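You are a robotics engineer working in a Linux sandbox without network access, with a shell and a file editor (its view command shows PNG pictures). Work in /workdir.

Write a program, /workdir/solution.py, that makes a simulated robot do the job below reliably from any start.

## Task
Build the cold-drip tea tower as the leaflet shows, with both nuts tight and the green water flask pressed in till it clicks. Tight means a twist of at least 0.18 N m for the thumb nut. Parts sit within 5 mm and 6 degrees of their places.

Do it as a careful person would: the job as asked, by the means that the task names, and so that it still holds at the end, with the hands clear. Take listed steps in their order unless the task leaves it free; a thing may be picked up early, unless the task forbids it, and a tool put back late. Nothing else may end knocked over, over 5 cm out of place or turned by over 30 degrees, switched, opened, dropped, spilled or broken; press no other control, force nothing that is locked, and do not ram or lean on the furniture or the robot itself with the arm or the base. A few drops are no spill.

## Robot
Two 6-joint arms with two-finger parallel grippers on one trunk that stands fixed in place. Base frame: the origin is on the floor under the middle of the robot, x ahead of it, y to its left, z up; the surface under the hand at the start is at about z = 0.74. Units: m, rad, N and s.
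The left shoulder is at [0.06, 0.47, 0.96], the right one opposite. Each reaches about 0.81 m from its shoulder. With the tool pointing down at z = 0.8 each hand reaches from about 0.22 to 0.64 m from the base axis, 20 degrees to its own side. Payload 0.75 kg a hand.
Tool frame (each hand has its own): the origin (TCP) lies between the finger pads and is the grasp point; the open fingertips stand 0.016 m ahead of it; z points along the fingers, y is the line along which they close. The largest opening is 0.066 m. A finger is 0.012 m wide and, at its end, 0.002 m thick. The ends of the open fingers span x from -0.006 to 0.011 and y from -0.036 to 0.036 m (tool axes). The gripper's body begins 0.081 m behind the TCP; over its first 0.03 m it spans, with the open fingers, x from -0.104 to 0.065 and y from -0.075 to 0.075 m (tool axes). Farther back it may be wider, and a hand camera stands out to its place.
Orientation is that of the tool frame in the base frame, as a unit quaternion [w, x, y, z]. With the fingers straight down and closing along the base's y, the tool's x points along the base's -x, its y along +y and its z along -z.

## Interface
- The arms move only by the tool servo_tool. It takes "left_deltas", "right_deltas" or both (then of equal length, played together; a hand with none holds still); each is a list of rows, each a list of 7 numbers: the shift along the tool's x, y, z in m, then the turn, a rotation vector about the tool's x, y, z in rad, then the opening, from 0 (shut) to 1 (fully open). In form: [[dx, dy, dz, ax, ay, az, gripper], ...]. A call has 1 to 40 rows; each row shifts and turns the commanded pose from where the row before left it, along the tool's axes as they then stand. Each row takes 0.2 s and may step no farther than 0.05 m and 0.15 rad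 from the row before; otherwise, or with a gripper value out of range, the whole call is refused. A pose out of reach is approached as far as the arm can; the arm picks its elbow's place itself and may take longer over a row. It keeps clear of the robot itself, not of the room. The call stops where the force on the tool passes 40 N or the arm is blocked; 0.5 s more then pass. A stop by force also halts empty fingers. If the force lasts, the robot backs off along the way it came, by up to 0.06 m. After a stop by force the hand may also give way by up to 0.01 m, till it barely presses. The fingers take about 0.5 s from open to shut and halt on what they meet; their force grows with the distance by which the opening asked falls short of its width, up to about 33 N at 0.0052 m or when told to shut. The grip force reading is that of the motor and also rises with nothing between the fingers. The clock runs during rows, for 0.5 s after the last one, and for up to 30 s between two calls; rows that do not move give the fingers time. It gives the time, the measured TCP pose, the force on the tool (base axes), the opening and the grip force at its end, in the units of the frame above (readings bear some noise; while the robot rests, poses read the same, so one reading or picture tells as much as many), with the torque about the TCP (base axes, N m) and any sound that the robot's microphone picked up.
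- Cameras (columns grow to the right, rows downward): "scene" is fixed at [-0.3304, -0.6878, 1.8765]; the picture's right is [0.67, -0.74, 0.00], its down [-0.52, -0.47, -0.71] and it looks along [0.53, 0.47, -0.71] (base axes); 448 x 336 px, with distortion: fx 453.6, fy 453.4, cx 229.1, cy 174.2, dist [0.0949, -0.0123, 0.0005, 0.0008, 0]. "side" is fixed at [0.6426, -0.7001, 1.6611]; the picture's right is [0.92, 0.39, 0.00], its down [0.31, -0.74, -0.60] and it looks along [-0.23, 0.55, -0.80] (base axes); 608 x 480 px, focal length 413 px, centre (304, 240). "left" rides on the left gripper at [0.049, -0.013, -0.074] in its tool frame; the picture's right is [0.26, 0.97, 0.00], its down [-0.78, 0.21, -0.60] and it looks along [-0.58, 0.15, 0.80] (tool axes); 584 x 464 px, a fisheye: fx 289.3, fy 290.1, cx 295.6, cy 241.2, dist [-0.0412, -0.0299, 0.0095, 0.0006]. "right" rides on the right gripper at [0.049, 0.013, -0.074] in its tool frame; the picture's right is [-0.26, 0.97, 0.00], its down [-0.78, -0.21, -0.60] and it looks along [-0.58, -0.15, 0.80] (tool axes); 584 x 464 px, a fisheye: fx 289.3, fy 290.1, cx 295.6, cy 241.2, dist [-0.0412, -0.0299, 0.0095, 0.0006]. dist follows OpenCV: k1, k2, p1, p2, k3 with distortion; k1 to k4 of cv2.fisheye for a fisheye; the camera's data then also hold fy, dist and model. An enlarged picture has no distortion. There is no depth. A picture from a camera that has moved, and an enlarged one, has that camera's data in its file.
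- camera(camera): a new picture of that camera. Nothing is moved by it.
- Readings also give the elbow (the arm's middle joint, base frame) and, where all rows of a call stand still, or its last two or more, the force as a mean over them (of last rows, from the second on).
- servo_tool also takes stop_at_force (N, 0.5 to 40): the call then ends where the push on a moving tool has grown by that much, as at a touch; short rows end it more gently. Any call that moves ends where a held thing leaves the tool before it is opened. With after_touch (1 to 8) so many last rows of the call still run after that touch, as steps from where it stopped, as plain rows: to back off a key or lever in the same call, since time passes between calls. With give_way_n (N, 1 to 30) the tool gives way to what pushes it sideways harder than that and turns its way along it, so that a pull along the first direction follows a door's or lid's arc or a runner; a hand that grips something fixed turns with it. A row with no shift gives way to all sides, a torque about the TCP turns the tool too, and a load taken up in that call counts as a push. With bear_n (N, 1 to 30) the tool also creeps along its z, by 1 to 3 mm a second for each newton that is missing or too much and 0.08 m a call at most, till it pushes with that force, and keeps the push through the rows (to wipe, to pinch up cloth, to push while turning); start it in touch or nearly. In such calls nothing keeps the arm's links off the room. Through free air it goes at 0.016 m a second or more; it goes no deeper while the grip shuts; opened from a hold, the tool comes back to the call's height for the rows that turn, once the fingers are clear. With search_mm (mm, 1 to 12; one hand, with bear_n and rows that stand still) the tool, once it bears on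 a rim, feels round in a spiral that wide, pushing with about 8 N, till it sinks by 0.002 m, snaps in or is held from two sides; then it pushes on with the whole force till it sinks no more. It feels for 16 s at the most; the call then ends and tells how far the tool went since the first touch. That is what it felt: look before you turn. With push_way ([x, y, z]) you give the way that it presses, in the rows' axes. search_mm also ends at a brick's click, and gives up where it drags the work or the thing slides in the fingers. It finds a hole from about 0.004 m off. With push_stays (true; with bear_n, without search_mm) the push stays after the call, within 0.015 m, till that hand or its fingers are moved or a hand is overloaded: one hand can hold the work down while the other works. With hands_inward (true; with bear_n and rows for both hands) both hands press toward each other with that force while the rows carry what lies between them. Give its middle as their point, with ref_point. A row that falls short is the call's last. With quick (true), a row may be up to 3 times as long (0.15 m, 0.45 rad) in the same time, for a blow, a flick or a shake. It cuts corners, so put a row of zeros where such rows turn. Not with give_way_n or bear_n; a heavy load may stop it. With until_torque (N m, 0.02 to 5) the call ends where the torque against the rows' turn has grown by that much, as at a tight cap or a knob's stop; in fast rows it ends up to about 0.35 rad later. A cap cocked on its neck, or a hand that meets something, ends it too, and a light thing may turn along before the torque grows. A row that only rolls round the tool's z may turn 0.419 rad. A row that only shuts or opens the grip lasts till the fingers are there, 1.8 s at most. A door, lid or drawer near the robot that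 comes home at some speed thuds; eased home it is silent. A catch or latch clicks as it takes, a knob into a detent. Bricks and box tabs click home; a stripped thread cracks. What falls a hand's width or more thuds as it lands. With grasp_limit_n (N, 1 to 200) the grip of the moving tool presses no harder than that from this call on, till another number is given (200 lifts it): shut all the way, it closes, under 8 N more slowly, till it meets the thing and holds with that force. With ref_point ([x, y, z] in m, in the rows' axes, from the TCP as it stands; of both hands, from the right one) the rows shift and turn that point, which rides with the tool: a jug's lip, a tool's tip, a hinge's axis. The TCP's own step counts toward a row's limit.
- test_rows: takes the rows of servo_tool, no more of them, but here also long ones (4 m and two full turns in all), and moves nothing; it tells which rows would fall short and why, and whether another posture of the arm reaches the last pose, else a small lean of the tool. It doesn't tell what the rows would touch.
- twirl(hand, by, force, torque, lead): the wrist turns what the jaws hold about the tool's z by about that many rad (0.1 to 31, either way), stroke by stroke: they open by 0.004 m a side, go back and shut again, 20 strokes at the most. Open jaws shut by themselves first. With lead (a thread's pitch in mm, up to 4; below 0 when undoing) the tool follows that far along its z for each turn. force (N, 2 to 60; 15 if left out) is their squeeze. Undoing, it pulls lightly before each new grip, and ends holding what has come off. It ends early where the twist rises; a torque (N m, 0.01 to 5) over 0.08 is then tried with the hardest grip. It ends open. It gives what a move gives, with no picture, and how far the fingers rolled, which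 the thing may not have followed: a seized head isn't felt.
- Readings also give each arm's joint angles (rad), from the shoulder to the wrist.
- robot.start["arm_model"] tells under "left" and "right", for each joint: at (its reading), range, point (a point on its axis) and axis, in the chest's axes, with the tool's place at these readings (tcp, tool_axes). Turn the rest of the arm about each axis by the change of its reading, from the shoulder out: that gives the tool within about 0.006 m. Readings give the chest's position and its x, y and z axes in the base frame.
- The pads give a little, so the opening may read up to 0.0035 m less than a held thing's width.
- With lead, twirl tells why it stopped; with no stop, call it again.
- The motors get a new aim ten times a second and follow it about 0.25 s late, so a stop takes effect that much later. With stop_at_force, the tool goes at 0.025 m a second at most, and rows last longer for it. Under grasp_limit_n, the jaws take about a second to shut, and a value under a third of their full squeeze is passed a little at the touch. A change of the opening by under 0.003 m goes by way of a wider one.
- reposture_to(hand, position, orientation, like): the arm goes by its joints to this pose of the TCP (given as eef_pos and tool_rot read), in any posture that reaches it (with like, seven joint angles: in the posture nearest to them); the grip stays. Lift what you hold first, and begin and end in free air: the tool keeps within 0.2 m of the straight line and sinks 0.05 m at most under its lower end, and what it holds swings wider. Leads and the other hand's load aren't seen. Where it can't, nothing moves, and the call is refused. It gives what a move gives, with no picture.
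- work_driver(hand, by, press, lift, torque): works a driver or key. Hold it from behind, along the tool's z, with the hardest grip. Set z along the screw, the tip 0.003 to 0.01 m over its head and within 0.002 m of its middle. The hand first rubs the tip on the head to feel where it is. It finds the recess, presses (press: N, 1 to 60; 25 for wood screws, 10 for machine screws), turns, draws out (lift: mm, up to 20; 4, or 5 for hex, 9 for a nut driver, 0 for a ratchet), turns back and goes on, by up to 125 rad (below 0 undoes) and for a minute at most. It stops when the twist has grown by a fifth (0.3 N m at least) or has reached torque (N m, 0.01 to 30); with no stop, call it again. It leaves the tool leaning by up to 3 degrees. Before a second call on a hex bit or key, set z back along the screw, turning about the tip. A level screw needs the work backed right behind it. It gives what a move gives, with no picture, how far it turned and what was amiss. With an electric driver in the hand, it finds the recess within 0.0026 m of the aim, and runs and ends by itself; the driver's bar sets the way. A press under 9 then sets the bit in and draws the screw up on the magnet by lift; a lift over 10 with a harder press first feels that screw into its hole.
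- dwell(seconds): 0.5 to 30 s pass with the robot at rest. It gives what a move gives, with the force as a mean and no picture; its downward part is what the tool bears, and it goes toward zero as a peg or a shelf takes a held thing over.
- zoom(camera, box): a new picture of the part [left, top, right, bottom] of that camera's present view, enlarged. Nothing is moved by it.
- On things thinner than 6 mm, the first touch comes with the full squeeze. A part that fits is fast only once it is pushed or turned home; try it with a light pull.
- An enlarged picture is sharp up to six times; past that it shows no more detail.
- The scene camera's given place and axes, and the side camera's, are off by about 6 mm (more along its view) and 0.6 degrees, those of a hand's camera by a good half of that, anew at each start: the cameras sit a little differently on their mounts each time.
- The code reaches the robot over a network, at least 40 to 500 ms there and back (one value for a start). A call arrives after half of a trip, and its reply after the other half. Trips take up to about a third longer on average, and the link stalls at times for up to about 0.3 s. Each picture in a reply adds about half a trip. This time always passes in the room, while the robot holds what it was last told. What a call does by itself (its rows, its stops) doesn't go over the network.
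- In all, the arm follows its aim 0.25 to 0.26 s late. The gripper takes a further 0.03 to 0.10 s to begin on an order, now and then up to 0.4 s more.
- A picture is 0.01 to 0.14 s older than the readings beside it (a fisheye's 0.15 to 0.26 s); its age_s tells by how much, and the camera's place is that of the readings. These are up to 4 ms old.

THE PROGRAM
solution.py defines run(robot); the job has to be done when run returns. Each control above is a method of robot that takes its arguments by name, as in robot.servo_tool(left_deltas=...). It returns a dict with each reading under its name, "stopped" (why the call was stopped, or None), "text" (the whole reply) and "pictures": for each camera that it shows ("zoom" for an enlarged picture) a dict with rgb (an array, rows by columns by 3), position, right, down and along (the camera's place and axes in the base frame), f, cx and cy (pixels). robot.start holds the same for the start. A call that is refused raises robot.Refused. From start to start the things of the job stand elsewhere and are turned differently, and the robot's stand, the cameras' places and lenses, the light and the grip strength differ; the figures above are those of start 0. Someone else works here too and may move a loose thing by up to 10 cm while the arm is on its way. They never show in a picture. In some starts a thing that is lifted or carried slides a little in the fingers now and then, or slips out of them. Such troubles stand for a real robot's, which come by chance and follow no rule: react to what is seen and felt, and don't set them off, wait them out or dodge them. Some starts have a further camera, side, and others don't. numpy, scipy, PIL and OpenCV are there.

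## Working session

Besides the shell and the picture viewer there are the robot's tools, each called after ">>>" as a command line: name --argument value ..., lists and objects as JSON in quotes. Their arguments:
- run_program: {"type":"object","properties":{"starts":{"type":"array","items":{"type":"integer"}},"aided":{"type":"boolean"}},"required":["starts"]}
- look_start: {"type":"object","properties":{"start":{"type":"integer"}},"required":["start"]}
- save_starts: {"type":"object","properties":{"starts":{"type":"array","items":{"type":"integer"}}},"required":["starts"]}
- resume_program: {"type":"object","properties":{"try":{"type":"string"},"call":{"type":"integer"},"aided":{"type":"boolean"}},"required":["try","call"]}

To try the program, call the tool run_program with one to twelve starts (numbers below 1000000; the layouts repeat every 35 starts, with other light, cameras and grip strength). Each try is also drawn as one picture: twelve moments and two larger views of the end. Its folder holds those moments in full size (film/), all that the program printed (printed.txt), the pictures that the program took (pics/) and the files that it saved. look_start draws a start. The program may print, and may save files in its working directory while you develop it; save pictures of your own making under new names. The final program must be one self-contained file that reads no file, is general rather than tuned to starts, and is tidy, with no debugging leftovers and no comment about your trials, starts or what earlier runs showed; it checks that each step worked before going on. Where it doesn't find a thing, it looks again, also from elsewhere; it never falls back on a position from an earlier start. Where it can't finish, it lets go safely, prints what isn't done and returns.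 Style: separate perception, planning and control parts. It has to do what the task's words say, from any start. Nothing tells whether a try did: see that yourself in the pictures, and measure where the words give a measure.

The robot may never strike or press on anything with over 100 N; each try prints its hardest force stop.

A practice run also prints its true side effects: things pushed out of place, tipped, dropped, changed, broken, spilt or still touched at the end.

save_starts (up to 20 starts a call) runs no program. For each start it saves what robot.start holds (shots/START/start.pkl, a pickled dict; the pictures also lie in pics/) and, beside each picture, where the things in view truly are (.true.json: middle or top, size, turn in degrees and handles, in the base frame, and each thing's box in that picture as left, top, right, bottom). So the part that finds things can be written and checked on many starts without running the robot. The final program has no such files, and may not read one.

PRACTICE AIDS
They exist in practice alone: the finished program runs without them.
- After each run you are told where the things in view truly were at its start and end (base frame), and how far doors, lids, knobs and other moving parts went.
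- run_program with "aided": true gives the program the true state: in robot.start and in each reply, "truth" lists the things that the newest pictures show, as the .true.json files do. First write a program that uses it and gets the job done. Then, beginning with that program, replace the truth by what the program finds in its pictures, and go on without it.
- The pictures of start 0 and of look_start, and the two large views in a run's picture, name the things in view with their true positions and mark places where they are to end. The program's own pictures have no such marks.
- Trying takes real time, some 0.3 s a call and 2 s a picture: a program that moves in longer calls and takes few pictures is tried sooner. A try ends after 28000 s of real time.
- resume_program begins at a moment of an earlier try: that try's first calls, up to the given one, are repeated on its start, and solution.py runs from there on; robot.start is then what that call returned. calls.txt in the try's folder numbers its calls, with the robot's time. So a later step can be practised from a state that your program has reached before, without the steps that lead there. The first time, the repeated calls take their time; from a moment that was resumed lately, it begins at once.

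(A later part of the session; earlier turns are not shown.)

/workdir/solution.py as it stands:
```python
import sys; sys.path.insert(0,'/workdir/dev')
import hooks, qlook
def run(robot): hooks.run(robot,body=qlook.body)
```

```bash
cd /workdir && printf "import sys; sys.path.insert(0,'/workdir/dev')\nimport hooks\ndef run(robot): hooks.run(robot)\n" > solution.py && ./p -c "import hooks" && wc src/*.py && cat dev/hooks.py && ls
```

```text
   231   1024   8312 src/10_geometry.py
   260   1354  11745 src/15_shapes.py
   168   1121   8180 src/20_parts.py
   249   1219  12074 src/30_camera.py
   286   1690  14868 src/35_edges.py
   237   1389  12144 src/40_scene.py
   565   3593  29185 src/50_plan.py
   255   1471  12851 src/60_control.py
   163    808   7578 src/65_hands.py
   439   1996  19064 src/70_job.py
  2853  15665 136001 total
"development instruments: logs, overlays, checkpoints"
import os
os.environ['OMP_NUM_THREADS']=os.environ['OPENBLAS_NUM_THREADS']='1'
import sys, time, pickle, json, functools, traceback, shutil, numpy as np, cv2
import sol as S, draw, util
from sol import *
cv2.setNumThreads(1)
np.set_printoptions(precision=1,suppress=True,linewidth=200)
class G: support=0; calls=0; t=0; depth=0; job=None; truth={}; n=0; t0=time.time(); f=None; opt={}
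def log(*a):
    if G.f is None: G.f=open('log.txt','w')
    print(f'{G.calls:4d} {G.t:5.0f} '+' '*G.depth,*a,file=G.f,flush=True)
class Proxy:
    def __init__(s,r): s.r=r;s.start=r.start;s.Refused=r.Refused
    def __getattr__(s,n):
        def f(**k):
            G.calls+=1
            try: r=getattr(s.r,n)(**k)
            except s.r.Refused as e: log('REFUSED',n,e);raise
            G.t=r.get('time',G.t)
            extra=[l for l in r['text'].split('\n') if l and not l.startswith(('left_','right_','chest','time','truth','left joints allow','right joints allow','stops so far'))]
            if n not in('camera','zoom') and (extra or r['stopped']): log('TEXT',n,r['stopped'],extra)
            if 'truth' in r: G.truth=r['truth']
            G.last=r
            return r
        return f
def wrapm(cls,name,before=None,after=None):
    if not hasattr(cls,name): return
    old=getattr(cls,name)
    @functools.wraps(old)
    def f(*a,**k):
        if before: before(*a,**k)
        G.depth+=1
        try: r=old(*a,**k)
        except Setback as e:
            if not hasattr(e,'seen'): e.seen=1;log('SETBACK',name,e)
            raise
        finally: G.depth-=1
        if after: after(r,*a,**k)
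        return r
    setattr(cls,name,f)
def state(job):
    sc=job.scene
    return dict(things=[(t.kind.name,t.frame) for t in sc.things],built={sc.things.index(t):f for t,f in sc.built.items()},
        furniture=[(p.solid.corners,p.frame) for p in sc.furniture],cal=(sc.calibration.mean,sc.calibration.information),
        arms={h:dict({k:v for k,v in a.__dict__.items() if k not in('robot','chain','held','partner')},chain=(a.chain.mount,a.chain.errors,a.chain.shoulder),held=sc.things.index(a.held) if a.held in sc.things else None) for h,a in job.hands.arms.items()},
        mat=sc.mat and sc.mat.corners,calls=G.calls,extra={k:v for k,v in job.__dict__.items() if isinstance(v,(int,float,str,set))})
def restore(st,robot=None):
    K={k.name:k for k in STOCK};things=[Thing(K[n],f) for n,f in st['things']]
    def init(a,robot,h):
        d=dict(st['arms'][h]);m,e,sh=d.pop('chain');a.lead=np.zeros(6);a.extra_sag=np.zeros(6);a.adrift=True;a.held_gap=0;a.__dict__.update(d);a.robot=robot;a.chain=Chain(h,sh,m);a.chain.errors=np.r_[e,np.zeros(len(a.chain.errors)-len(e))]
        a.held=None if d['held'] is None else things[d['held']]
    old=Arm.__init__;Arm.__init__=init
    try: job=Job(robot)
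    finally: Arm.__init__=old
    sc=job.scene;sc.things=things;sc.built={things[i]:st['built'][i] if isinstance(st['built'],dict) else things[i].frame for i in st['built']};sc.furniture=[Placed(Hull(c/MM),f) for c,f in st['furniture']]
    sc.calibration.mean,sc.calibration.information=st['cal'];job.__dict__.update(st['extra']);G.calls=st['calls']
    if st.get('mat') is not None: sc.mat=Hull(st['mat']/MM)
    elif sc.built: x,y=list(sc.built)[0].frame[:2,3]/MM;sc.mat=box((x-250,750),(max(y-640,-580),min(y+640,580)),(0,2000))
    return job
def packviews(views):
    sts=list(dict.fromkeys(v.station for v in views))
    return dict(stations=[(s.chain.side,s.q,s.gap,s.other[1],s.other[2]) for s in sts],
      views=[(sts.index(v.station),cv2.imencode('.jpg',v.rgb,[1,97,cv2.IMWRITE_JPEG_SAMPLING_FACTOR,cv2.IMWRITE_JPEG_SAMPLING_FACTOR_444])[1],v.focal,v.centre+.5,v.fisheye) for v in views])
def unpackviews(d,job):
    C={h:a.chain for h,a in job.hands.arms.items()};O={'left':'right','right':'left'}
    sts=[Station((C[h],q,g),(C[O[h]],q2,g2)) for h,q,g,q2,g2 in d['stations']]
    return [View(dict(rgb=cv2.imdecode(j,1),f=f[0],fy=f[1],cx=c[0],cy=c[1],dist=k,model='fisheye' if k is not None else None),sts[i]) for i,j,f,c,k in d['views']]
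def record(tag,views,**k):
    os.makedirs('m',exist_ok=True);G.n+=1
    pickle.dump(dict(state=state(G.job),views=packviews(views),truth=G.truth,**k),open(f'm/{G.calls:04d}_{tag}.pkl','wb'))
def load(path):
    d=pickle.load(open(path,'rb'));job=restore(d['state']);return d,job,unpackviews(d['views'],job)
def checkpoint(tag):
    os.makedirs('ck',exist_ok=True);pickle.dump(state(G.job),open(f'ck/{G.calls}.pkl','wb'));log('CHECKPOINT',tag,f'real {time.time()-G.t0:.0f} cpu {time.process_time():.0f} {time.strftime("%H:%M")}')
def short(t): return t.kind.name.split()[-1] if 'shelf' not in t.kind.name else t.kind.name[:5]
def desc(s):
    T=s.tool;q=G.job.planner.chains[s.side].joints(T,s.flipped)
    return f"{s.side[0]} c{s.cost:.1f} t{np.degrees(np.arccos(-T[2,2]))*(1 if T[2,0]<=0 else -1):.0f} {f'sw{np.degrees(s.sweep):.0f} ' if s.sweep else ''}at {np.round(T[:3,3]*1e3).astype(int)} q{q}"
def true_of(t):
    T=G.truth['things'] if isinstance(G.truth,dict) and 'things' in G.truth else G.truth
    c=[x for x in T or [] if t.kind.name in x['name']]
    if not c: return ''
    x=min(c,key=lambda x:length(t.middle-x['centre']));return f"true {np.array(x['centre'])*1e3} y{x.get('yaw')} t{x.get('tilt')}"+(str({k:v for k,v in x.items() if k not in('name','centre','yaw','box','size','boxes','tilt','foot_top_z')} or ''))
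def install():
    pass
    wrapm(Job,'do',lambda j,st,*a:checkpoint(f'STEP {st.kind.name}'))
    wrapm(Scene,'take_stock',lambda s,v:record('stock',v),lambda r,s,v:log('missing',[k.name for k in s.missing()]))
    wrapm(Job,'make',lambda j,m,*a:log('plan',m.how,short(m.thing),desc(m.take),'>',desc(m.put)))
    def c0(s,t,v,*a,**k):
        G.before=t.frame
        if s.built and len(v)==1 and not getattr(G,'lock',0): record('confirm_'+short(t),v,thing=(t.kind.name,t.frame))
    wrapm(Scene,'confirm',c0,lambda r,s,t,v,*a,**k:log('confirm',short(t),r,f'{G.support:.2f}',difference(t.frame,G.before)*1e3,t.middle*1e3))
    def s0(s,v,*a,**k):
        if s.built: record('search',v,args=a,kw=k)
    wrapm(Scene,'review',s0)
    wrapm(Scene,'search',None,lambda r,s,*a,**k:s.built and log('search',[(short(t),t.middle*1e3,int(np.degrees(np.arccos(t.frame[2,2]*.999999)))) for t in r]))
    wrapm(Fit,'support',None,lambda r,*a:setattr(G,'support',r))
    def m0(s,t,v,*a,**k): G.before=t.frame;record('tower_'+short(t),v,thing=s.things.index(t),args=a,kw=k)
    wrapm(Scene,'measure_at_tower',m0)
    wrapm(Fitting,'measure',None,lambda r,f,*a,**k:log('measure',short(f.thing),f'{G.support:.2f}','change',difference(f.thing.frame,G.before)*1e3,'off seat',difference(f.thing.frame,f.seat())*1e3,true_of(f.thing)))
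    wrapm(Arm,'lower',None,lambda r,a,g,p,*x,**k:log('lower',a.side[0],'miss',a.miss(g,p)*1e3,'F',a.force))
    def bf(r,s,a,m): G.seg=getattr(G,'seg',[])+[(m*100,r*100)]
    wrapm(Screwing,'beyond_friction',None,bf)
    def sk(r,s,a,st): x=np.array(G.seg).round().astype(int).T;G.seg=[];log('stroke',round(np.degrees(st)),round(np.degrees(r[0])),'slip'*bool(r[1]),f'gap {s.arm.held_gap*1e3:.1f} left {s.left*1e3:.1f}','M',x[0],'net',x[1],true_of(s.thing))
    wrapm(Screwing,'stroke',None,sk)
    wrapm(Planner,'turning',None,lambda r,*a:log('turning',desc(r)))
    wrapm(Arm,'square_up',None,lambda r,a,g,p,*x,**k:log('square',a.side[0],'miss',a.miss(g,p)*1e3))
    wrapm(Arm,'set_gap',None,lambda r,a,*x,**k:log('gap',a.side[0],x,f'{a.gap*1e3:.1f}'))
    wrapm(Arm,'travel',None,lambda r,a,p,*x,**k:log('travel',a.side[0],len(p),'dq',(a.q-p[-1])*1e3))
    wrapm(Arm,'_reposture',None,lambda r,a,q:log('reposture',a.side[0],'dq',(a.q-q)*1e3))
    wrapm(Arm,'nudge',None,lambda r,a,w,sw=(0,0,0),*x,**k:log('. nudge',a.side[0],w@about_z(a.q[0])*1e3,np.array(sw)*1e3 if np.any(sw) else '','went',r@about_z(a.q[0])*1e3,'F',a.force@about_z(a.q[0]),f'{a.borne:.1f}'))
def st_done(job): return job.done or len(job.scene.built)-1
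def run(robot,resume=None,body=None):
    shutil.copy('/workdir/dev/sol.py','sol_used.py');install();robot=Proxy(robot)
    G.job=job=restore(pickle.load(open(resume,'rb')),robot) if resume else Job(robot)
    if resume and job.scene.built: job.take_stock=lambda:0;job.done=st_done(job)
    try: body(job) if body else job.run()
    except BaseException: log(traceback.format_exc());print(traceback.format_exc()[-600:])
    checkpoint('END')
def resync(job,calls):
    "for a resume at a moment without its own checkpoint"
    G.calls=calls
    for a in job.hands.arms.values():
        a.held=None;a._read(a.robot.start);a.command=a.chain.motor_pose(a.q-a._sag(a.q));a.adrift=True;a.opening=min(1,a.gap/FULL_GAP)
def locked(cls,name):
    import fcntl,ctypes
    old=getattr(cls,name)
    def f(*a,**k):
        if getattr(G,'lock',0): return old(*a,**k)
        with open(f'/tmp/heavy{os.getpid()%2}.lock','w') as h:
            fcntl.flock(h,fcntl.LOCK_EX);G.lock=1
            try: return old(*a,**k)
            finally: G.lock=0;ctypes.CDLL(None).malloc_trim(0)
    setattr(cls,name,f)
dev
lg
p
pics
q
runs
shots
solution.py
src
start0
```

>>> run_program --starts '[159,147,140,119,107,181,192,175,176,179,188,191]' --aided true

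```text
start 159: the program ran to its end; ended at 2393 s after 1788 calls; force stops 0; side effects: none; picture: runs/035_start159/film.png
truly, at the start (base frame, m): tower post middle [0.492, 0.048, 0.751], turned -95.0 degrees; tower post middle [0.495, 0.1, 0.751], turned -90.0 degrees; square-holed shelf middle [0.496, -0.276, 0.746], turned -2.0 degrees; round-holed shelf middle [0.709, -0.387, 0.746], turned 36.0 degrees; glass carafe middle [0.59, 0.208, 0.782], turned -110.0 degrees; china funnel middle [0.337, 0.334, 0.75], turned 45.0 degrees; leaf chamber middle [0.491, 0.248, 0.777], turned -163.0 degrees; tall sieve middle [0.436, 0.166, 0.769], turned -166.0 degrees; rolled tea ball middle [0.375, -0.014, 0.754], turned -118.0 degrees; drip spreader middle [0.317, -0.246, 0.748], turned 179.0 degrees; brass dripper middle [0.46, -0.465, 0.76], turned 78.0 degrees; walnut lid middle [0.56, -0.42, 0.753], turned -103.0 degrees; thumb nut middle [0.34, 0.151, 0.753], turned -172.0 degrees; thumb nut middle [0.371, -0.11, 0.753], turned -53.0 degrees; green water flask middle [0.707, -0.525, 0.784], turned 10.0 degrees; tiny dish middle [0.36, -0.175, 0.746], turned -90.0 degrees
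truly, at the end (base frame, m): tower post middle [0.53, -0.168, 0.885], turned -1.0 degrees; tower post middle [0.53, -0.032, 0.885], turned 179.0 degrees; square-holed shelf middle [0.53, -0.1, 0.886], turned 90.0 degrees; round-holed shelf middle [0.53, -0.099, 1.004], turned 90.0 degrees; glass carafe middle [0.53, -0.1, 0.808], turned 73.0 degrees; china funnel middle [0.53, -0.1, 0.852], turned -147.0 degrees; leaf chamber middle [0.531, -0.1, 0.915], turned -156.0 degrees; tall sieve middle [0.531, -0.099, 0.933], turned -142.0 degrees; drip spreader middle [0.531, -0.098, 0.965], turned -91.0 degrees; brass dripper middle [0.524, -0.1, 1.012], turned -90.0 degrees; walnut lid middle [0.529, -0.1, 1.114], turned -146.0 degrees; thumb nut middle [0.53, -0.032, 1.023], turned -111.0 degrees; thumb nut middle [0.53, -0.167, 1.023], turned -165.0 degrees; green water flask middle [0.53, -0.1, 1.063], turned 23.0 degrees
Setback: the nut doesn't get tight
The tower is built.

start 147: the program ran to its end; ended at 2106 s after 1465 calls; force stops 0; side effects: none; picture: runs/035_start147/film.png
truly, at the start (base frame, m): tower post middle [0.511, -0.004, 0.751], turned -95.0 degrees; tower post middle [0.496, 0.058, 0.751], turned -93.0 degrees; square-holed shelf middle [0.553, -0.295, 0.746], turned -3.0 degrees; round-holed shelf middle [0.593, -0.387, 0.746], turned -2.0 degrees; glass carafe middle [0.593, 0.2, 0.782], turned 146.0 degrees; china funnel middle [0.474, 0.229, 0.75], turned -73.0 degrees; leaf chamber middle [0.527, 0.331, 0.777], turned 1.0 degrees; tall sieve middle [0.369, 0.138, 0.769], turned 10.0 degrees; rolled tea ball middle [0.295, -0.21, 0.754], turned -20.0 degrees; drip spreader middle [0.364, -0.1, 0.748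], turned 112.0 degrees; brass dripper middle [0.649, -0.509, 0.76], turned -90.0 degrees; walnut lid middle [0.323, -0.45, 0.753], turned 17.0 degrees; thumb nut middle [0.491, 0.109, 0.753], turned -164.0 degrees; thumb nut middle [0.412, -0.352, 0.753], turned 72.0 degrees; green water flask middle [0.547, -0.605, 0.784], turned 170.0 degrees; tiny dish middle [0.36, -0.225, 0.746], turned -90.0 degrees
truly, at the end (base frame, m): tower post middle [0.53, -0.082, 0.885], turned -92.0 degrees; tower post middle [0.53, -0.218, 0.885], turned 0.0 degrees; square-holed shelf middle [0.53, -0.15, 0.886], turned 90.0 degrees; round-holed shelf middle [0.53, -0.15, 1.004], turned 91.0 degrees; glass carafe middle [0.53, -0.149, 0.808], turned 48.0 degrees; china funnel middle [0.53, -0.15, 0.852], turned -115.0 degrees; leaf chamber middle [0.529, -0.15, 0.915], turned -43.0 degrees; tall sieve middle [0.529, -0.15, 0.933], turned -50.0 degrees; rolled tea ball middle [0.529, -0.149, 0.922], turned 102.0 degrees; drip spreader middle [0.528, -0.149, 0.965], turned 52.0 degrees; brass dripper middle [0.524, -0.151, 1.012], turned -89.0 degrees; walnut lid middle [0.53, -0.15, 1.114], turned -177.0 degrees; thumb nut middle [0.53, -0.082, 1.023], turned -143.0 degrees; thumb nut middle [0.53, -0.218, 1.023], turned 144.0 degrees; green water flask middle [0.53, -0.15, 1.063], turned 145.0 degrees
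The tower is built.

start 140: the program ran to its end; ended at 2104 s after 1482 calls; force stops 0; side effects: none; picture: runs/035_start140/film.png
truly, at the start (base frame, m): tower post middle [0.521, 0.109, 0.751], turned -90.0 degrees; tower post middle [0.399, 0.163, 0.751], turned -87.0 degrees; square-holed shelf middle [0.556, -0.213, 0.746], turned -6.0 degrees; round-holed shelf middle [0.748, -0.348, 0.746], turned 88.0 degrees; glass carafe middle [0.557, 0.242, 0.782], turned -56.0 degrees; china funnel middle [0.59, 0.393, 0.75], turned 40.0 degrees; leaf chamber middle [0.358, 0.388, 0.777], turned -94.0 degrees; tall sieve middle [0.38, 0.256, 0.769], turned 75.0 degrees; rolled tea ball middle [0.283, -0.01, 0.754], turned 6.0 degrees; drip spreader middle [0.288, -0.205, 0.748], turned 169.0 degrees; brass dripper middle [0.512, -0.36, 0.76], turned 42.0 degrees; walnut lid middle [0.366, -0.301, 0.753], turned -100.0 degrees; thumb nut middle [0.277, 0.11, 0.753], turned 85.0 degrees; thumb nut middle [0.35, 0.03, 0.753], turned -177.0 degrees; green water flask middle [0.423, -0.45, 0.784], turned 112.0 degrees; marble plinth middle [0.48, -0.05, 0.755], turned -90.0 degrees
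truly, at the end (base frame, m): tower post middle [0.479, 0.019, 0.885], turned -93.0 degrees; tower post middle [0.476, -0.117, 0.885], turned 178.0 degrees; square-holed shelf middle [0.478, -0.049, 0.886], turned 88.0 degrees; round-holed shelf middle [0.477, -0.049, 1.004], turned 89.0 degrees; glass carafe middle [0.478, -0.049, 0.808], turned -98.0 degrees; china funnel middle [0.478, -0.049, 0.852], turned 99.0 degrees; leaf chamber middle [0.478, -0.05, 0.915], turned 33.0 degrees; tall sieve middle [0.478, -0.05, 0.933], turned -169.0 degrees; drip spreader middle [0.478, -0.049, 0.965], turned -89.0 degrees; brass dripper middle [0.471, -0.05, 1.012], turned -89.0 degrees; walnut lid middle [0.477, -0.05, 1.114], turned 26.0 degrees; thumb nut middle [0.479, 0.018, 1.023], turned 173.0 degrees; thumb nut middle [0.476, -0.117, 1.023], turned 124.0 degrees; green water flask middle [0.477, -0.05, 1.063], turned -145.0 degrees
Setback: the round-holed shelf isn't where it was left
Setback: the walnut lid is no longer where it was
The tower is built.

start 119: the program ran to its end; ended at 2577 s after 1822 calls; force stops 0; side effects: none; picture: runs/035_start119/film.png
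truly, at the start (base frame, m): tower post middle [0.587, 0.175, 0.751], turned -91.0 degrees; tower post middle [0.538, 0.222, 0.751], turned -89.0 degrees; square-holed shelf middle [0.615, -0.101, 0.746], turned -2.0 degrees; round-holed shelf middle [0.577, -0.185, 0.746], turned -4.0 degrees; glass carafe middle [0.653, 0.495, 0.782], turned 136.0 degrees; china funnel middle [0.394, 0.447, 0.75], turned -12.0 degrees; leaf chamber middle [0.448, 0.329, 0.777], turned -143.0 degrees; tall sieve middle [0.57, 0.355, 0.769], turned 164.0 degrees; rolled tea ball middle [0.352, -0.003, 0.754], turned -95.0 degrees; drip spreader middle [0.458, -0.335, 0.748], turned 137.0 degrees; brass dripper middle [0.398, -0.21, 0.76], turned -170.0 degrees; walnut lid middle [0.61, -0.356, 0.753], turned -69.0 degrees; thumb nut middle [0.385, -0.135, 0.753], turned 179.0 degrees; thumb nut middle [0.43, 0.063, 0.753], turned 133.0 degrees; green water flask middle [0.758, -0.385, 0.784], turned 58.0 degrees; tiny dish middle [0.41, -0.025, 0.746], turned -90.0 degrees
truly, at the end (base frame, m): tower post middle [0.58, 0.118, 0.884], turned -92.0 degrees; tower post middle [0.58, -0.018, 0.885], turned -91.0 degrees; square-holed shelf middle [0.58, 0.05, 0.886], turned -90.0 degrees; round-holed shelf middle [0.58, 0.051, 1.004], turned 90.0 degrees; glass carafe middle [0.58, 0.049, 0.808], turned -163.0 degrees; china funnel middle [0.58, 0.049, 0.852], turned -18.0 degrees; leaf chamber middle [0.58, 0.05, 0.914], turned 152.0 degrees; tall sieve middle [0.58, 0.05, 0.933], turned 92.0 degrees; drip spreader middle [0.58, 0.051, 0.964], turned 160.0 degrees; brass dripper middle [0.574, 0.05, 1.012], turned -90.0 degrees; walnut lid middle [0.581, 0.051, 1.114],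 turned -48.0 degrees; thumb nut middle [0.58, -0.018, 1.023], turned -113.0 degrees; thumb nut middle [0.58, 0.118, 1.023], turned -173.0 degrees; green water flask middle [0.58, 0.05, 1.063], turned 111.0 degrees
Setback: the thumb nut slipped out of the fingers
Setback: the brass dripper isn't where it was left
The tower is built.

start 107: the program ran to its end; ended at 2036 s after 1577 calls; force stops 0; side effects: none; picture: runs/035_start107/film.png
truly, at the start (base frame, m): tower post middle [0.53, 0.051, 0.751], turned -87.0 degrees; tower post middle [0.439, 0.104, 0.751], turned -88.0 degrees; square-holed shelf middle [0.528, -0.249, 0.746], turned 5.0 degrees; round-holed shelf middle [0.658, -0.366, 0.746], turned 157.0 degrees; glass carafe middle [0.329, 0.249, 0.782], turned 18.0 degrees; china funnel middle [0.505, 0.191, 0.75], turned -160.0 degrees; leaf chamber middle [0.574, 0.284, 0.777], turned 35.0 degrees; tall sieve middle [0.425, 0.337, 0.769], turned -123.0 degrees; rolled tea ball middle [0.319, -0.132, 0.752], turned 44.0 degrees; drip spreader middle [0.404, -0.026, 0.748], turned 115.0 degrees; brass dripper middle [0.347, -0.299, 0.76], turned -95.0 degrees; walnut lid middle [0.704, -0.165, 0.753], turned -108.0 degrees; thumb nut middle [0.422, 0.213, 0.753], turned -36.0 degrees; thumb nut middle [0.299, 0.046, 0.753], turned 132.0 degrees; green water flask middle [0.604, -0.569, 0.784], turned -62.0 degrees; tiny dish middle [0.36, -0.175, 0.746], turned -90.0 degrees
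truly, at the end (base frame, m): tower post middle [0.53, -0.032, 0.885], turned -91.0 degrees; tower post middle [0.53, -0.168, 0.885], turned -90.0 degrees; square-holed shelf middle [0.53, -0.1, 0.886], turned 90.0 degrees; round-holed shelf middle [0.53, -0.1, 1.004], turned -89.0 degrees; glass carafe middle [0.531, -0.1, 0.808], turned 139.0 degrees; china funnel middle [0.531, -0.099, 0.852], turned 43.0 degrees; leaf chamber middle [0.53, -0.101, 0.915], turned 80.0 degrees; tall sieve middle [0.53, -0.101, 0.933], turned -95.0 degrees; rolled tea ball middle [0.53, -0.1, 0.921], turned 105.0 degrees; drip spreader middle [0.529, -0.1, 0.965], turned 130.0 degrees; brass dripper middle [0.524, -0.1, 1.012], turned -89.0 degrees; walnut lid middle [0.529, -0.1, 1.114], turned -110.0 degrees; thumb nut middle [0.53, -0.033, 1.023], turned 36.0 degrees; thumb nut middle [0.53, -0.167, 1.023], turned -2.0 degrees; green water flask middle [0.53, -0.1, 1.063], turned 47.0 degrees
Setback: the post isn't where it was left
The tower is built.

start 181: the program ran to its end; ended at 2161 s after 1595 calls; force stops 0; side effects: none; picture: runs/035_start181/film.png
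truly, at the start (base frame, m): tower post middle [0.542, 0.005, 0.751], turned -89.0 degrees; tower post middle [0.547, 0.073, 0.751], turned -95.0 degrees; square-holed shelf middle [0.733, -0.249, 0.746], turned -97.0 degrees; round-holed shelf middle [0.597, -0.395, 0.746], turned 4.0 degrees; glass carafe middle [0.659, 0.163, 0.782], turned 67.0 degrees; china funnel middle [0.628, 0.319, 0.75], turned 22.0 degrees; leaf chamber middle [0.522, 0.246, 0.777], turned 90.0 degrees; tall sieve middle [0.393, 0.152, 0.769], turned 114.0 degrees; rolled tea ball middle [0.457, -0.158, 0.754], turned -41.0 degrees; drip spreader middle [0.439, -0.482, 0.748], turned -103.0 degrees; brass dripper middle [0.459, -0.306, 0.76], turned 5.0 degrees; walnut lid middle [0.59, -0.565, 0.753], turned -136.0 degrees; thumb nut middle [0.443, -0.081, 0.753], turned -33.0 degrees; thumb nut middle [0.375, -0.303, 0.753], turned 114.0 degrees; green water flask middle [0.534, -0.302, 0.784], turned -3.0 degrees; tiny dish middle [0.41, -0.225, 0.746], turned -90.0 degrees
truly, at the end (base frame, m): tower post middle [0.58, -0.218, 0.885], turned -90.0 degrees; tower post middle [0.58, -0.082, 0.884], turned -92.0 degrees; square-holed shelf middle [0.58, -0.15, 0.886], turned -90.0 degrees; round-holed shelf middle [0.58, -0.15, 1.004], turned 91.0 degrees; glass carafe middle [0.581, -0.149, 0.808], turned -105.0 degrees; china funnel middle [0.581, -0.15, 0.852], turned -134.0 degrees; leaf chamber middle [0.58, -0.15, 0.915], turned -56.0 degrees; tall sieve middle [0.579, -0.149, 0.933], turned 55.0 degrees; rolled tea ball middle [0.578, -0.148, 0.922], turned 13.0 degrees; drip spreader middle [0.579, -0.148, 0.965], turned 141.0 degrees; brass dripper middle [0.573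, -0.15, 1.012], turned -91.0 degrees; walnut lid middle [0.579, -0.151, 1.114], turned -154.0 degrees; thumb nut middle [0.58, -0.082, 1.023], turned -146.0 degrees; thumb nut middle [0.58, -0.217, 1.023], turned -82.0 degrees; green water flask middle [0.579, -0.15, 1.063], turned -51.0 degrees
Setback: the square-holed shelf isn't where it was left
Setback: the thumb nut is no longer where it was
The tower is built.

start 192: the program ran to its end; ended at 1878 s after 1442 calls; force stops 0; side effects: none; picture: runs/035_start192/film.png
truly, at the start (base frame, m): tower post middle [0.488, 0.151, 0.751], turned -93.0 degrees; tower post middle [0.516, 0.2, 0.751], turned -91.0 degrees; square-holed shelf middle [0.539, -0.155, 0.746], turned 0.0 degrees; round-holed shelf middle [0.618, -0.259, 0.746], turned -11.0 degrees; glass carafe middle [0.641, 0.271, 0.782], turned -30.0 degrees; china funnel middle [0.62, 0.372, 0.75], turned 150.0 degrees; leaf chamber middle [0.449, 0.468, 0.777], turned 70.0 degrees; tall sieve middle [0.387, 0.306, 0.769], turned -153.0 degrees; rolled tea ball middle [0.361, -0.321, 0.754], turned 127.0 degrees; drip spreader middle [0.553, -0.468, 0.748], turned 159.0 degrees; brass dripper middle [0.404, 0.029, 0.76], turned 89.0 degrees; walnut lid middle [0.44, -0.245, 0.753], turned 119.0 degrees; thumb nut middle [0.304, -0.225, 0.753], turned 109.0 degrees; thumb nut middle [0.309, 0.222, 0.753], turned -159.0 degrees; green water flask middle [0.665, -0.07, 0.784], turned 66.0 degrees; tiny dish middle [0.36, -0.075, 0.746], turned -90.0 degrees
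truly, at the end (base frame, m): tower post middle [0.53, -0.068, 0.885], turned 179.0 degrees; tower post middle [0.53, 0.068, 0.884], turned -92.0 degrees; square-holed shelf middle [0.53, 0.0, 0.886], turned 90.0 degrees; round-holed shelf middle [0.53, 0.001, 1.004], turned 91.0 degrees; glass carafe middle [0.531, -0.001, 0.808], turned 33.0 degrees; china funnel middle [0.531, -0.001, 0.852], turned -135.0 degrees; leaf chamber middle [0.531, 0.0, 0.915], turned 160.0 degrees; tall sieve middle [0.531, 0.0, 0.933], turned -49.0 degrees; drip spreader middle [0.532, 0.001, 0.965], turned 93.0 degrees; brass dripper middle [0.525, 0.0, 1.012], turned -89.0 degrees; walnut lid middle [0.53, 0.0, 1.114], turned 133.0 degrees; thumb nut middle [0.53, -0.068, 1.023], turned -166.0 degrees; thumb nut middle [0.53, 0.068, 1.023], turned -78.0 degrees; green water flask middle [0.53, 0.0, 1.063], turned 63.0 degrees
The tower is built.

start 175: the program ran to its end; ended at 1988 s after 1470 calls; force stops 0; side effects: none; picture: runs/035_start175/film.png
truly, at the start (base frame, m): tower post middle [0.52, 0.109, 0.751], turned -90.0 degrees; tower post middle [0.399, 0.163, 0.751], turned -87.0 degrees; square-holed shelf middle [0.556, -0.213, 0.746], turned -6.0 degrees; round-holed shelf middle [0.748, -0.347, 0.746], turned 88.0 degrees; glass carafe middle [0.557, 0.242, 0.782], turned -56.0 degrees; china funnel middle [0.59, 0.393, 0.75], turned 40.0 degrees; leaf chamber middle [0.358, 0.388, 0.777], turned -94.0 degrees; tall sieve middle [0.38, 0.256, 0.769], turned 75.0 degrees; rolled tea ball middle [0.283, -0.01, 0.754], turned 6.0 degrees; drip spreader middle [0.288, -0.205, 0.748], turned 169.0 degrees; brass dripper middle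 [0.512, -0.36, 0.76], turned 42.0 degrees; walnut lid middle [0.366, -0.301, 0.753], turned -100.0 degrees; thumb nut middle [0.277, 0.11, 0.753], turned 85.0 degrees; thumb nut middle [0.35, 0.03, 0.753], turned -177.0 degrees; green water flask middle [0.424, -0.45, 0.784], turned 112.0 degrees; tiny dish middle [0.31, -0.125, 0.746], turned -90.0 degrees
truly, at the end (base frame, m): tower post middle [0.48, 0.018, 0.885], turned 178.0 degrees; tower post middle [0.48, -0.117, 0.885], turned 180.0 degrees; square-holed shelf middle [0.48, -0.05, 0.886], turned 90.0 degrees; round-holed shelf middle [0.48, -0.05, 1.004], turned 91.0 degrees; glass carafe middle [0.479, -0.05, 0.808], turned 178.0 degrees; china funnel middle [0.479, -0.05, 0.852], turned 100.0 degrees; leaf chamber middle [0.48, -0.05, 0.915], turned 33.0 degrees; tall sieve middle [0.481, -0.05, 0.933], turned -167.0 degrees; rolled tea ball middle [0.48, -0.05, 0.922], turned -57.0 degrees; drip spreader middle [0.481, -0.049, 0.965], turned -90.0 degrees; brass dripper middle [0.474, -0.051, 1.012], turned -89.0 degrees; walnut lid middle [0.479, -0.05, 1.114], turned 172.0 degrees; thumb nut middle [0.48, 0.018, 1.023], turned 174.0 degrees; thumb nut middle [0.48, -0.117, 1.023], turned 108.0 degrees; green water flask middle [0.48, -0.051, 1.063], turned -146.0 degrees
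Setback: the glass carafe slipped out of the fingers
Setback: the square-holed shelf slipped out of the fingers
Setback: the round-holed shelf isn't where it was left
Setback: the brass dripper slipped out of the fingers
The tower is built.

start 176: the program ran to its end; ended at 1861 s after 1430 calls; force stops 0; side effects: none; picture: runs/035_start176/film.png
truly, at the start (base frame, m): tower post middle [0.48, 0.19, 0.751], turned -87.0 degrees; tower post middle [0.498, 0.249, 0.751], turned -89.0 degrees; square-holed shelf middle [0.539, -0.108, 0.746], turned 4.0 degrees; round-holed shelf middle [0.666, -0.199, 0.746], turned 177.0 degrees; glass carafe middle [0.547, 0.479, 0.782], turned -41.0 degrees; china funnel middle [0.362, 0.338, 0.75], turned 178.0 degrees; leaf chamber middle [0.643, 0.453, 0.777], turned 40.0 degrees; tall sieve middle [0.59, 0.345, 0.769], turned -173.0 degrees; rolled tea ball middle [0.527, 0.344, 0.754], turned -114.0 degrees; drip spreader middle [0.364, -0.134, 0.748], turned -43.0 degrees; brass dripper middle [0.403, -0.417, 0.76], turned -38.0 degrees; walnut lid middle [0.485, -0.223, 0.753], turned -105.0 degrees; thumb nut middle [0.3, 0.25, 0.753], turned -64.0 degrees; thumb nut middle [0.361, 0.091, 0.753], turned 171.0 degrees; green water flask middle [0.376, -0.261, 0.784], turned 90.0 degrees; tiny dish middle [0.36, -0.025, 0.746], turned -90.0 degrees
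truly, at the end (base frame, m): tower post middle [0.53, 0.118, 0.885], turned -92.0 degrees; tower post middle [0.53, -0.018, 0.885], turned 179.0 degrees; square-holed shelf middle [0.53, 0.05, 0.886], turned 90.0 degrees; round-holed shelf middle [0.529, 0.05, 1.004], turned -90.0 degrees; glass carafe middle [0.53, 0.05, 0.808], turned -115.0 degrees; china funnel middle [0.53, 0.05, 0.852], turned -126.0 degrees; leaf chamber middle [0.53, 0.051, 0.915], turned 89.0 degrees; tall sieve middle [0.531, 0.051, 0.933], turned 142.0 degrees; rolled tea ball middle [0.535, 0.049, 0.921], turned -71.0 degrees; drip spreader middle [0.531, 0.051, 0.965], turned 25.0 degrees; brass dripper middle [0.523, 0.05, 1.012], turned -91.0 degrees; walnut lid middle [0.528, 0.05, 1.114], turned -87.0 degrees; thumb nut middle [0.53, 0.118, 1.023], turned 169.0 degrees; thumb nut middle [0.53, -0.018, 1.023], turned -123.0 degrees; green water flask middle [0.529, 0.05, 1.063], turned 105.0 degrees
Setback: the thumb nut slipped out of the fingers
The tower is built.

start 179: the program ran to its end; ended at 2175 s after 1663 calls; force stops 0; side effects: none; picture: runs/035_start179/film.png
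truly, at the start (base frame, m): tower post middle [0.568, 0.052, 0.751], turned -89.0 degrees; tower post middle [0.553, 0.127, 0.751], turned -92.0 degrees; square-holed shelf middle [0.598, -0.256, 0.746], turned 0.0 degrees; round-holed shelf middle [0.724, -0.345, 0.746], turned 3.0 degrees; glass carafe middle [0.633, 0.219, 0.782], turned 176.0 degrees; china funnel middle [0.366, -0.026, 0.75], turned -142.0 degrees; leaf chamber middle [0.64, 0.347, 0.777], turned 40.0 degrees; tall sieve middle [0.363, 0.193, 0.769], turned -99.0 degrees; rolled tea ball middle [0.466, -0.219, 0.754], turned -147.0 degrees; drip spreader middle [0.392, -0.268, 0.748], turned 120.0 degrees; brass dripper middle [0.394, -0.365, 0.76], turned -90.0 degrees; walnut lid middle [0.555, -0.45, 0.753], turned 77.0 degrees; thumb nut middle [0.544, 0.178, 0.753], turned 97.0 degrees; thumb nut middle [0.447, -0.016, 0.753], turned -160.0 degrees; green water flask middle [0.659, -0.453, 0.784], turned 5.0 degrees; tiny dish middle [0.41, -0.175, 0.746], turned -90.0 degrees
truly, at the end (base frame, m): tower post middle [0.58, -0.168, 0.884], turned -1.0 degrees; tower post middle [0.58, -0.032, 0.885], turned -92.0 degrees; square-holed shelf middle [0.58, -0.1, 0.886], turned 90.0 degrees; round-holed shelf middle [0.58, -0.1, 1.004], turned 91.0 degrees; glass carafe middle [0.58, -0.099, 0.808], turned 133.0 degrees; china funnel middle [0.581, -0.099, 0.852], turned 109.0 degrees; leaf chamber middle [0.58, -0.099, 0.915], turned -117.0 degrees; tall sieve middle [0.581, -0.099, 0.933], turned -144.0 degrees; rolled tea ball middle [0.581, -0.099, 0.922], turned -84.0 degrees; drip spreader middle [0.581, -0.098, 0.965], turned -146.0 degrees; brass dripper middle [0.574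, -0.101, 1.012], turned -89.0 degrees; walnut lid middle [0.579, -0.101, 1.114], turned -175.0 degrees; thumb nut middle [0.58, -0.032, 1.023], turned 101.0 degrees; thumb nut middle [0.58, -0.168, 1.023], turned 105.0 degrees; green water flask middle [0.58, -0.1, 1.063], turned 84.0 degrees
The tower is built.

start 188: the program ran to its end; ended at 2180 s after 1497 calls; force stops 0; side effects: none; picture: runs/035_start188/film.png
truly, at the start (base frame, m): tower post middle [0.442, 0.096, 0.751], turned -88.0 degrees; tower post middle [0.454, 0.147, 0.751], turned -88.0 degrees; square-holed shelf middle [0.595, -0.438, 0.746], turned 36.0 degrees; round-holed shelf middle [0.645, -0.226, 0.746], turned 116.0 degrees; glass carafe middle [0.564, 0.212, 0.782], turned 96.0 degrees; china funnel middle [0.314, 0.279, 0.75], turned 1.0 degrees; leaf chamber middle [0.437, 0.222, 0.777], turned -38.0 degrees; tall sieve middle [0.464, 0.341, 0.769], turned 106.0 degrees; rolled tea ball middle [0.281, -0.365, 0.754], turned 168.0 degrees; drip spreader middle [0.35, -0.044, 0.748], turned -25.0 degrees; brass dripper middle [0.367, -0.226, 0.76], turned 174.0 degrees; walnut lid middle [0.346, -0.455, 0.753], turned 125.0 degrees; thumb nut middle [0.273, -0.279, 0.753], turned 108.0 degrees; thumb nut middle [0.466, -0.244, 0.753], turned -174.0 degrees; green water flask middle [0.382, -0.317, 0.784], turned -89.0 degrees; tiny dish middle [0.31, -0.125, 0.746], turned -90.0 degrees
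truly, at the end (base frame, m): tower post middle [0.48, -0.118, 0.885], turned 179.0 degrees; tower post middle [0.48, 0.018, 0.885], turned -92.0 degrees; square-holed shelf middle [0.48, -0.05, 0.886], turned 90.0 degrees; round-holed shelf middle [0.48, -0.05, 1.004], turned 91.0 degrees; glass carafe middle [0.48, -0.051, 0.808], turned 177.0 degrees; china funnel middle [0.48, -0.05, 0.852], turned 77.0 degrees; leaf chamber middle [0.48, -0.05, 0.915], turned -85.0 degrees; tall sieve middle [0.48, -0.049, 0.933], turned -152.0 degrees; rolled tea ball middle [0.481, -0.05, 0.922], turned 36.0 degrees; drip spreader middle [0.48, -0.049, 0.965], turned -66.0 degrees; brass dripper middle [0.474, -0.051, 1.012], turned -90.0 degrees; walnut lid middle [0.479, -0.051, 1.114], turned -87.0 degrees; thumb nut middle [0.48, 0.018, 1.023], turned -109.0 degrees; thumb nut middle [0.48, -0.118, 1.023], turned 78.0 degrees; green water flask middle [0.48, -0.051, 1.063], turned 30.0 degrees
Setback: stopped in row 2 (left hand): the arm was blocked; the commanded pose is now the measured one
Setback: the round-holed shelf isn't where it was left
Setback: the green water flask is no longer where it was
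The tower is built.

start 191: the program ran to its end; ended at 2009 s after 1449 calls; force stops 0; side effects: none; picture: runs/035_start191/film.png
truly, at the start (base frame, m): tower post middle [0.496, 0.093, 0.751], turned -89.0 degrees; tower post middle [0.416, 0.147, 0.751], turned -90.0 degrees; square-holed shelf middle [0.575, -0.231, 0.746], turned -15.0 degrees; round-holed shelf middle [0.706, -0.437, 0.746], turned 66.0 degrees; glass carafe middle [0.619, -0.008, 0.782], turned -55.0 degrees; china funnel middle [0.42, 0.396, 0.75], turned -20.0 degrees; leaf chamber middle [0.527, 0.287, 0.777], turned 66.0 degrees; tall sieve middle [0.436, 0.236, 0.769], turned -115.0 degrees; rolled tea ball middle [0.298, 0.025, 0.754], turned -18.0 degrees; drip spreader middle [0.406, -0.294, 0.748], turned -107.0 degrees; brass dripper middle [0.442, -0.388, 0.76], turned 132.0 degrees; walnut lid middle [0.279, -0.338, 0.753], turned -72.0 degrees; thumb nut middle [0.365, -0.062, 0.753], turned 164.0 degrees; thumb nut middle [0.515, 0.203, 0.753], turned 96.0 degrees; green water flask middle [0.465, -0.495, 0.784], turned -47.0 degrees; tiny dish middle [0.31, -0.125, 0.746], turned -90.0 degrees
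truly, at the end (base frame, m): tower post middle [0.48, 0.018, 0.885], turned 178.0 degrees; tower post middle [0.48, -0.118, 0.885], turned 179.0 degrees; square-holed shelf middle [0.48, -0.05, 0.886], turned 90.0 degrees; round-holed shelf middle [0.48, -0.05, 1.004], turned 91.0 degrees; glass carafe middle [0.481, -0.05, 0.808], turned -124.0 degrees; china funnel middle [0.48, -0.05, 0.852], turned -14.0 degrees; leaf chamber middle [0.48, -0.049, 0.915], turned 140.0 degrees; tall sieve middle [0.48, -0.048, 0.933], turned -165.0 degrees; rolled tea ball middle [0.482, -0.054, 0.921], turned -133.0 degrees; drip spreader middle [0.479, -0.048, 0.965], turned -29.0 degrees; brass dripper middle [0.474, -0.05, 1.012], turned -90.0 degrees; walnut lid middle [0.479, -0.051, 1.114], turned 62.0 degrees; thumb nut middle [0.48, -0.118, 1.023], turned 171.0 degrees; thumb nut middle [0.48, 0.018, 1.023], turned 6.0 degrees; green water flask middle [0.48, -0.05, 1.063], turned 62.0 degrees
The tower is built.
```

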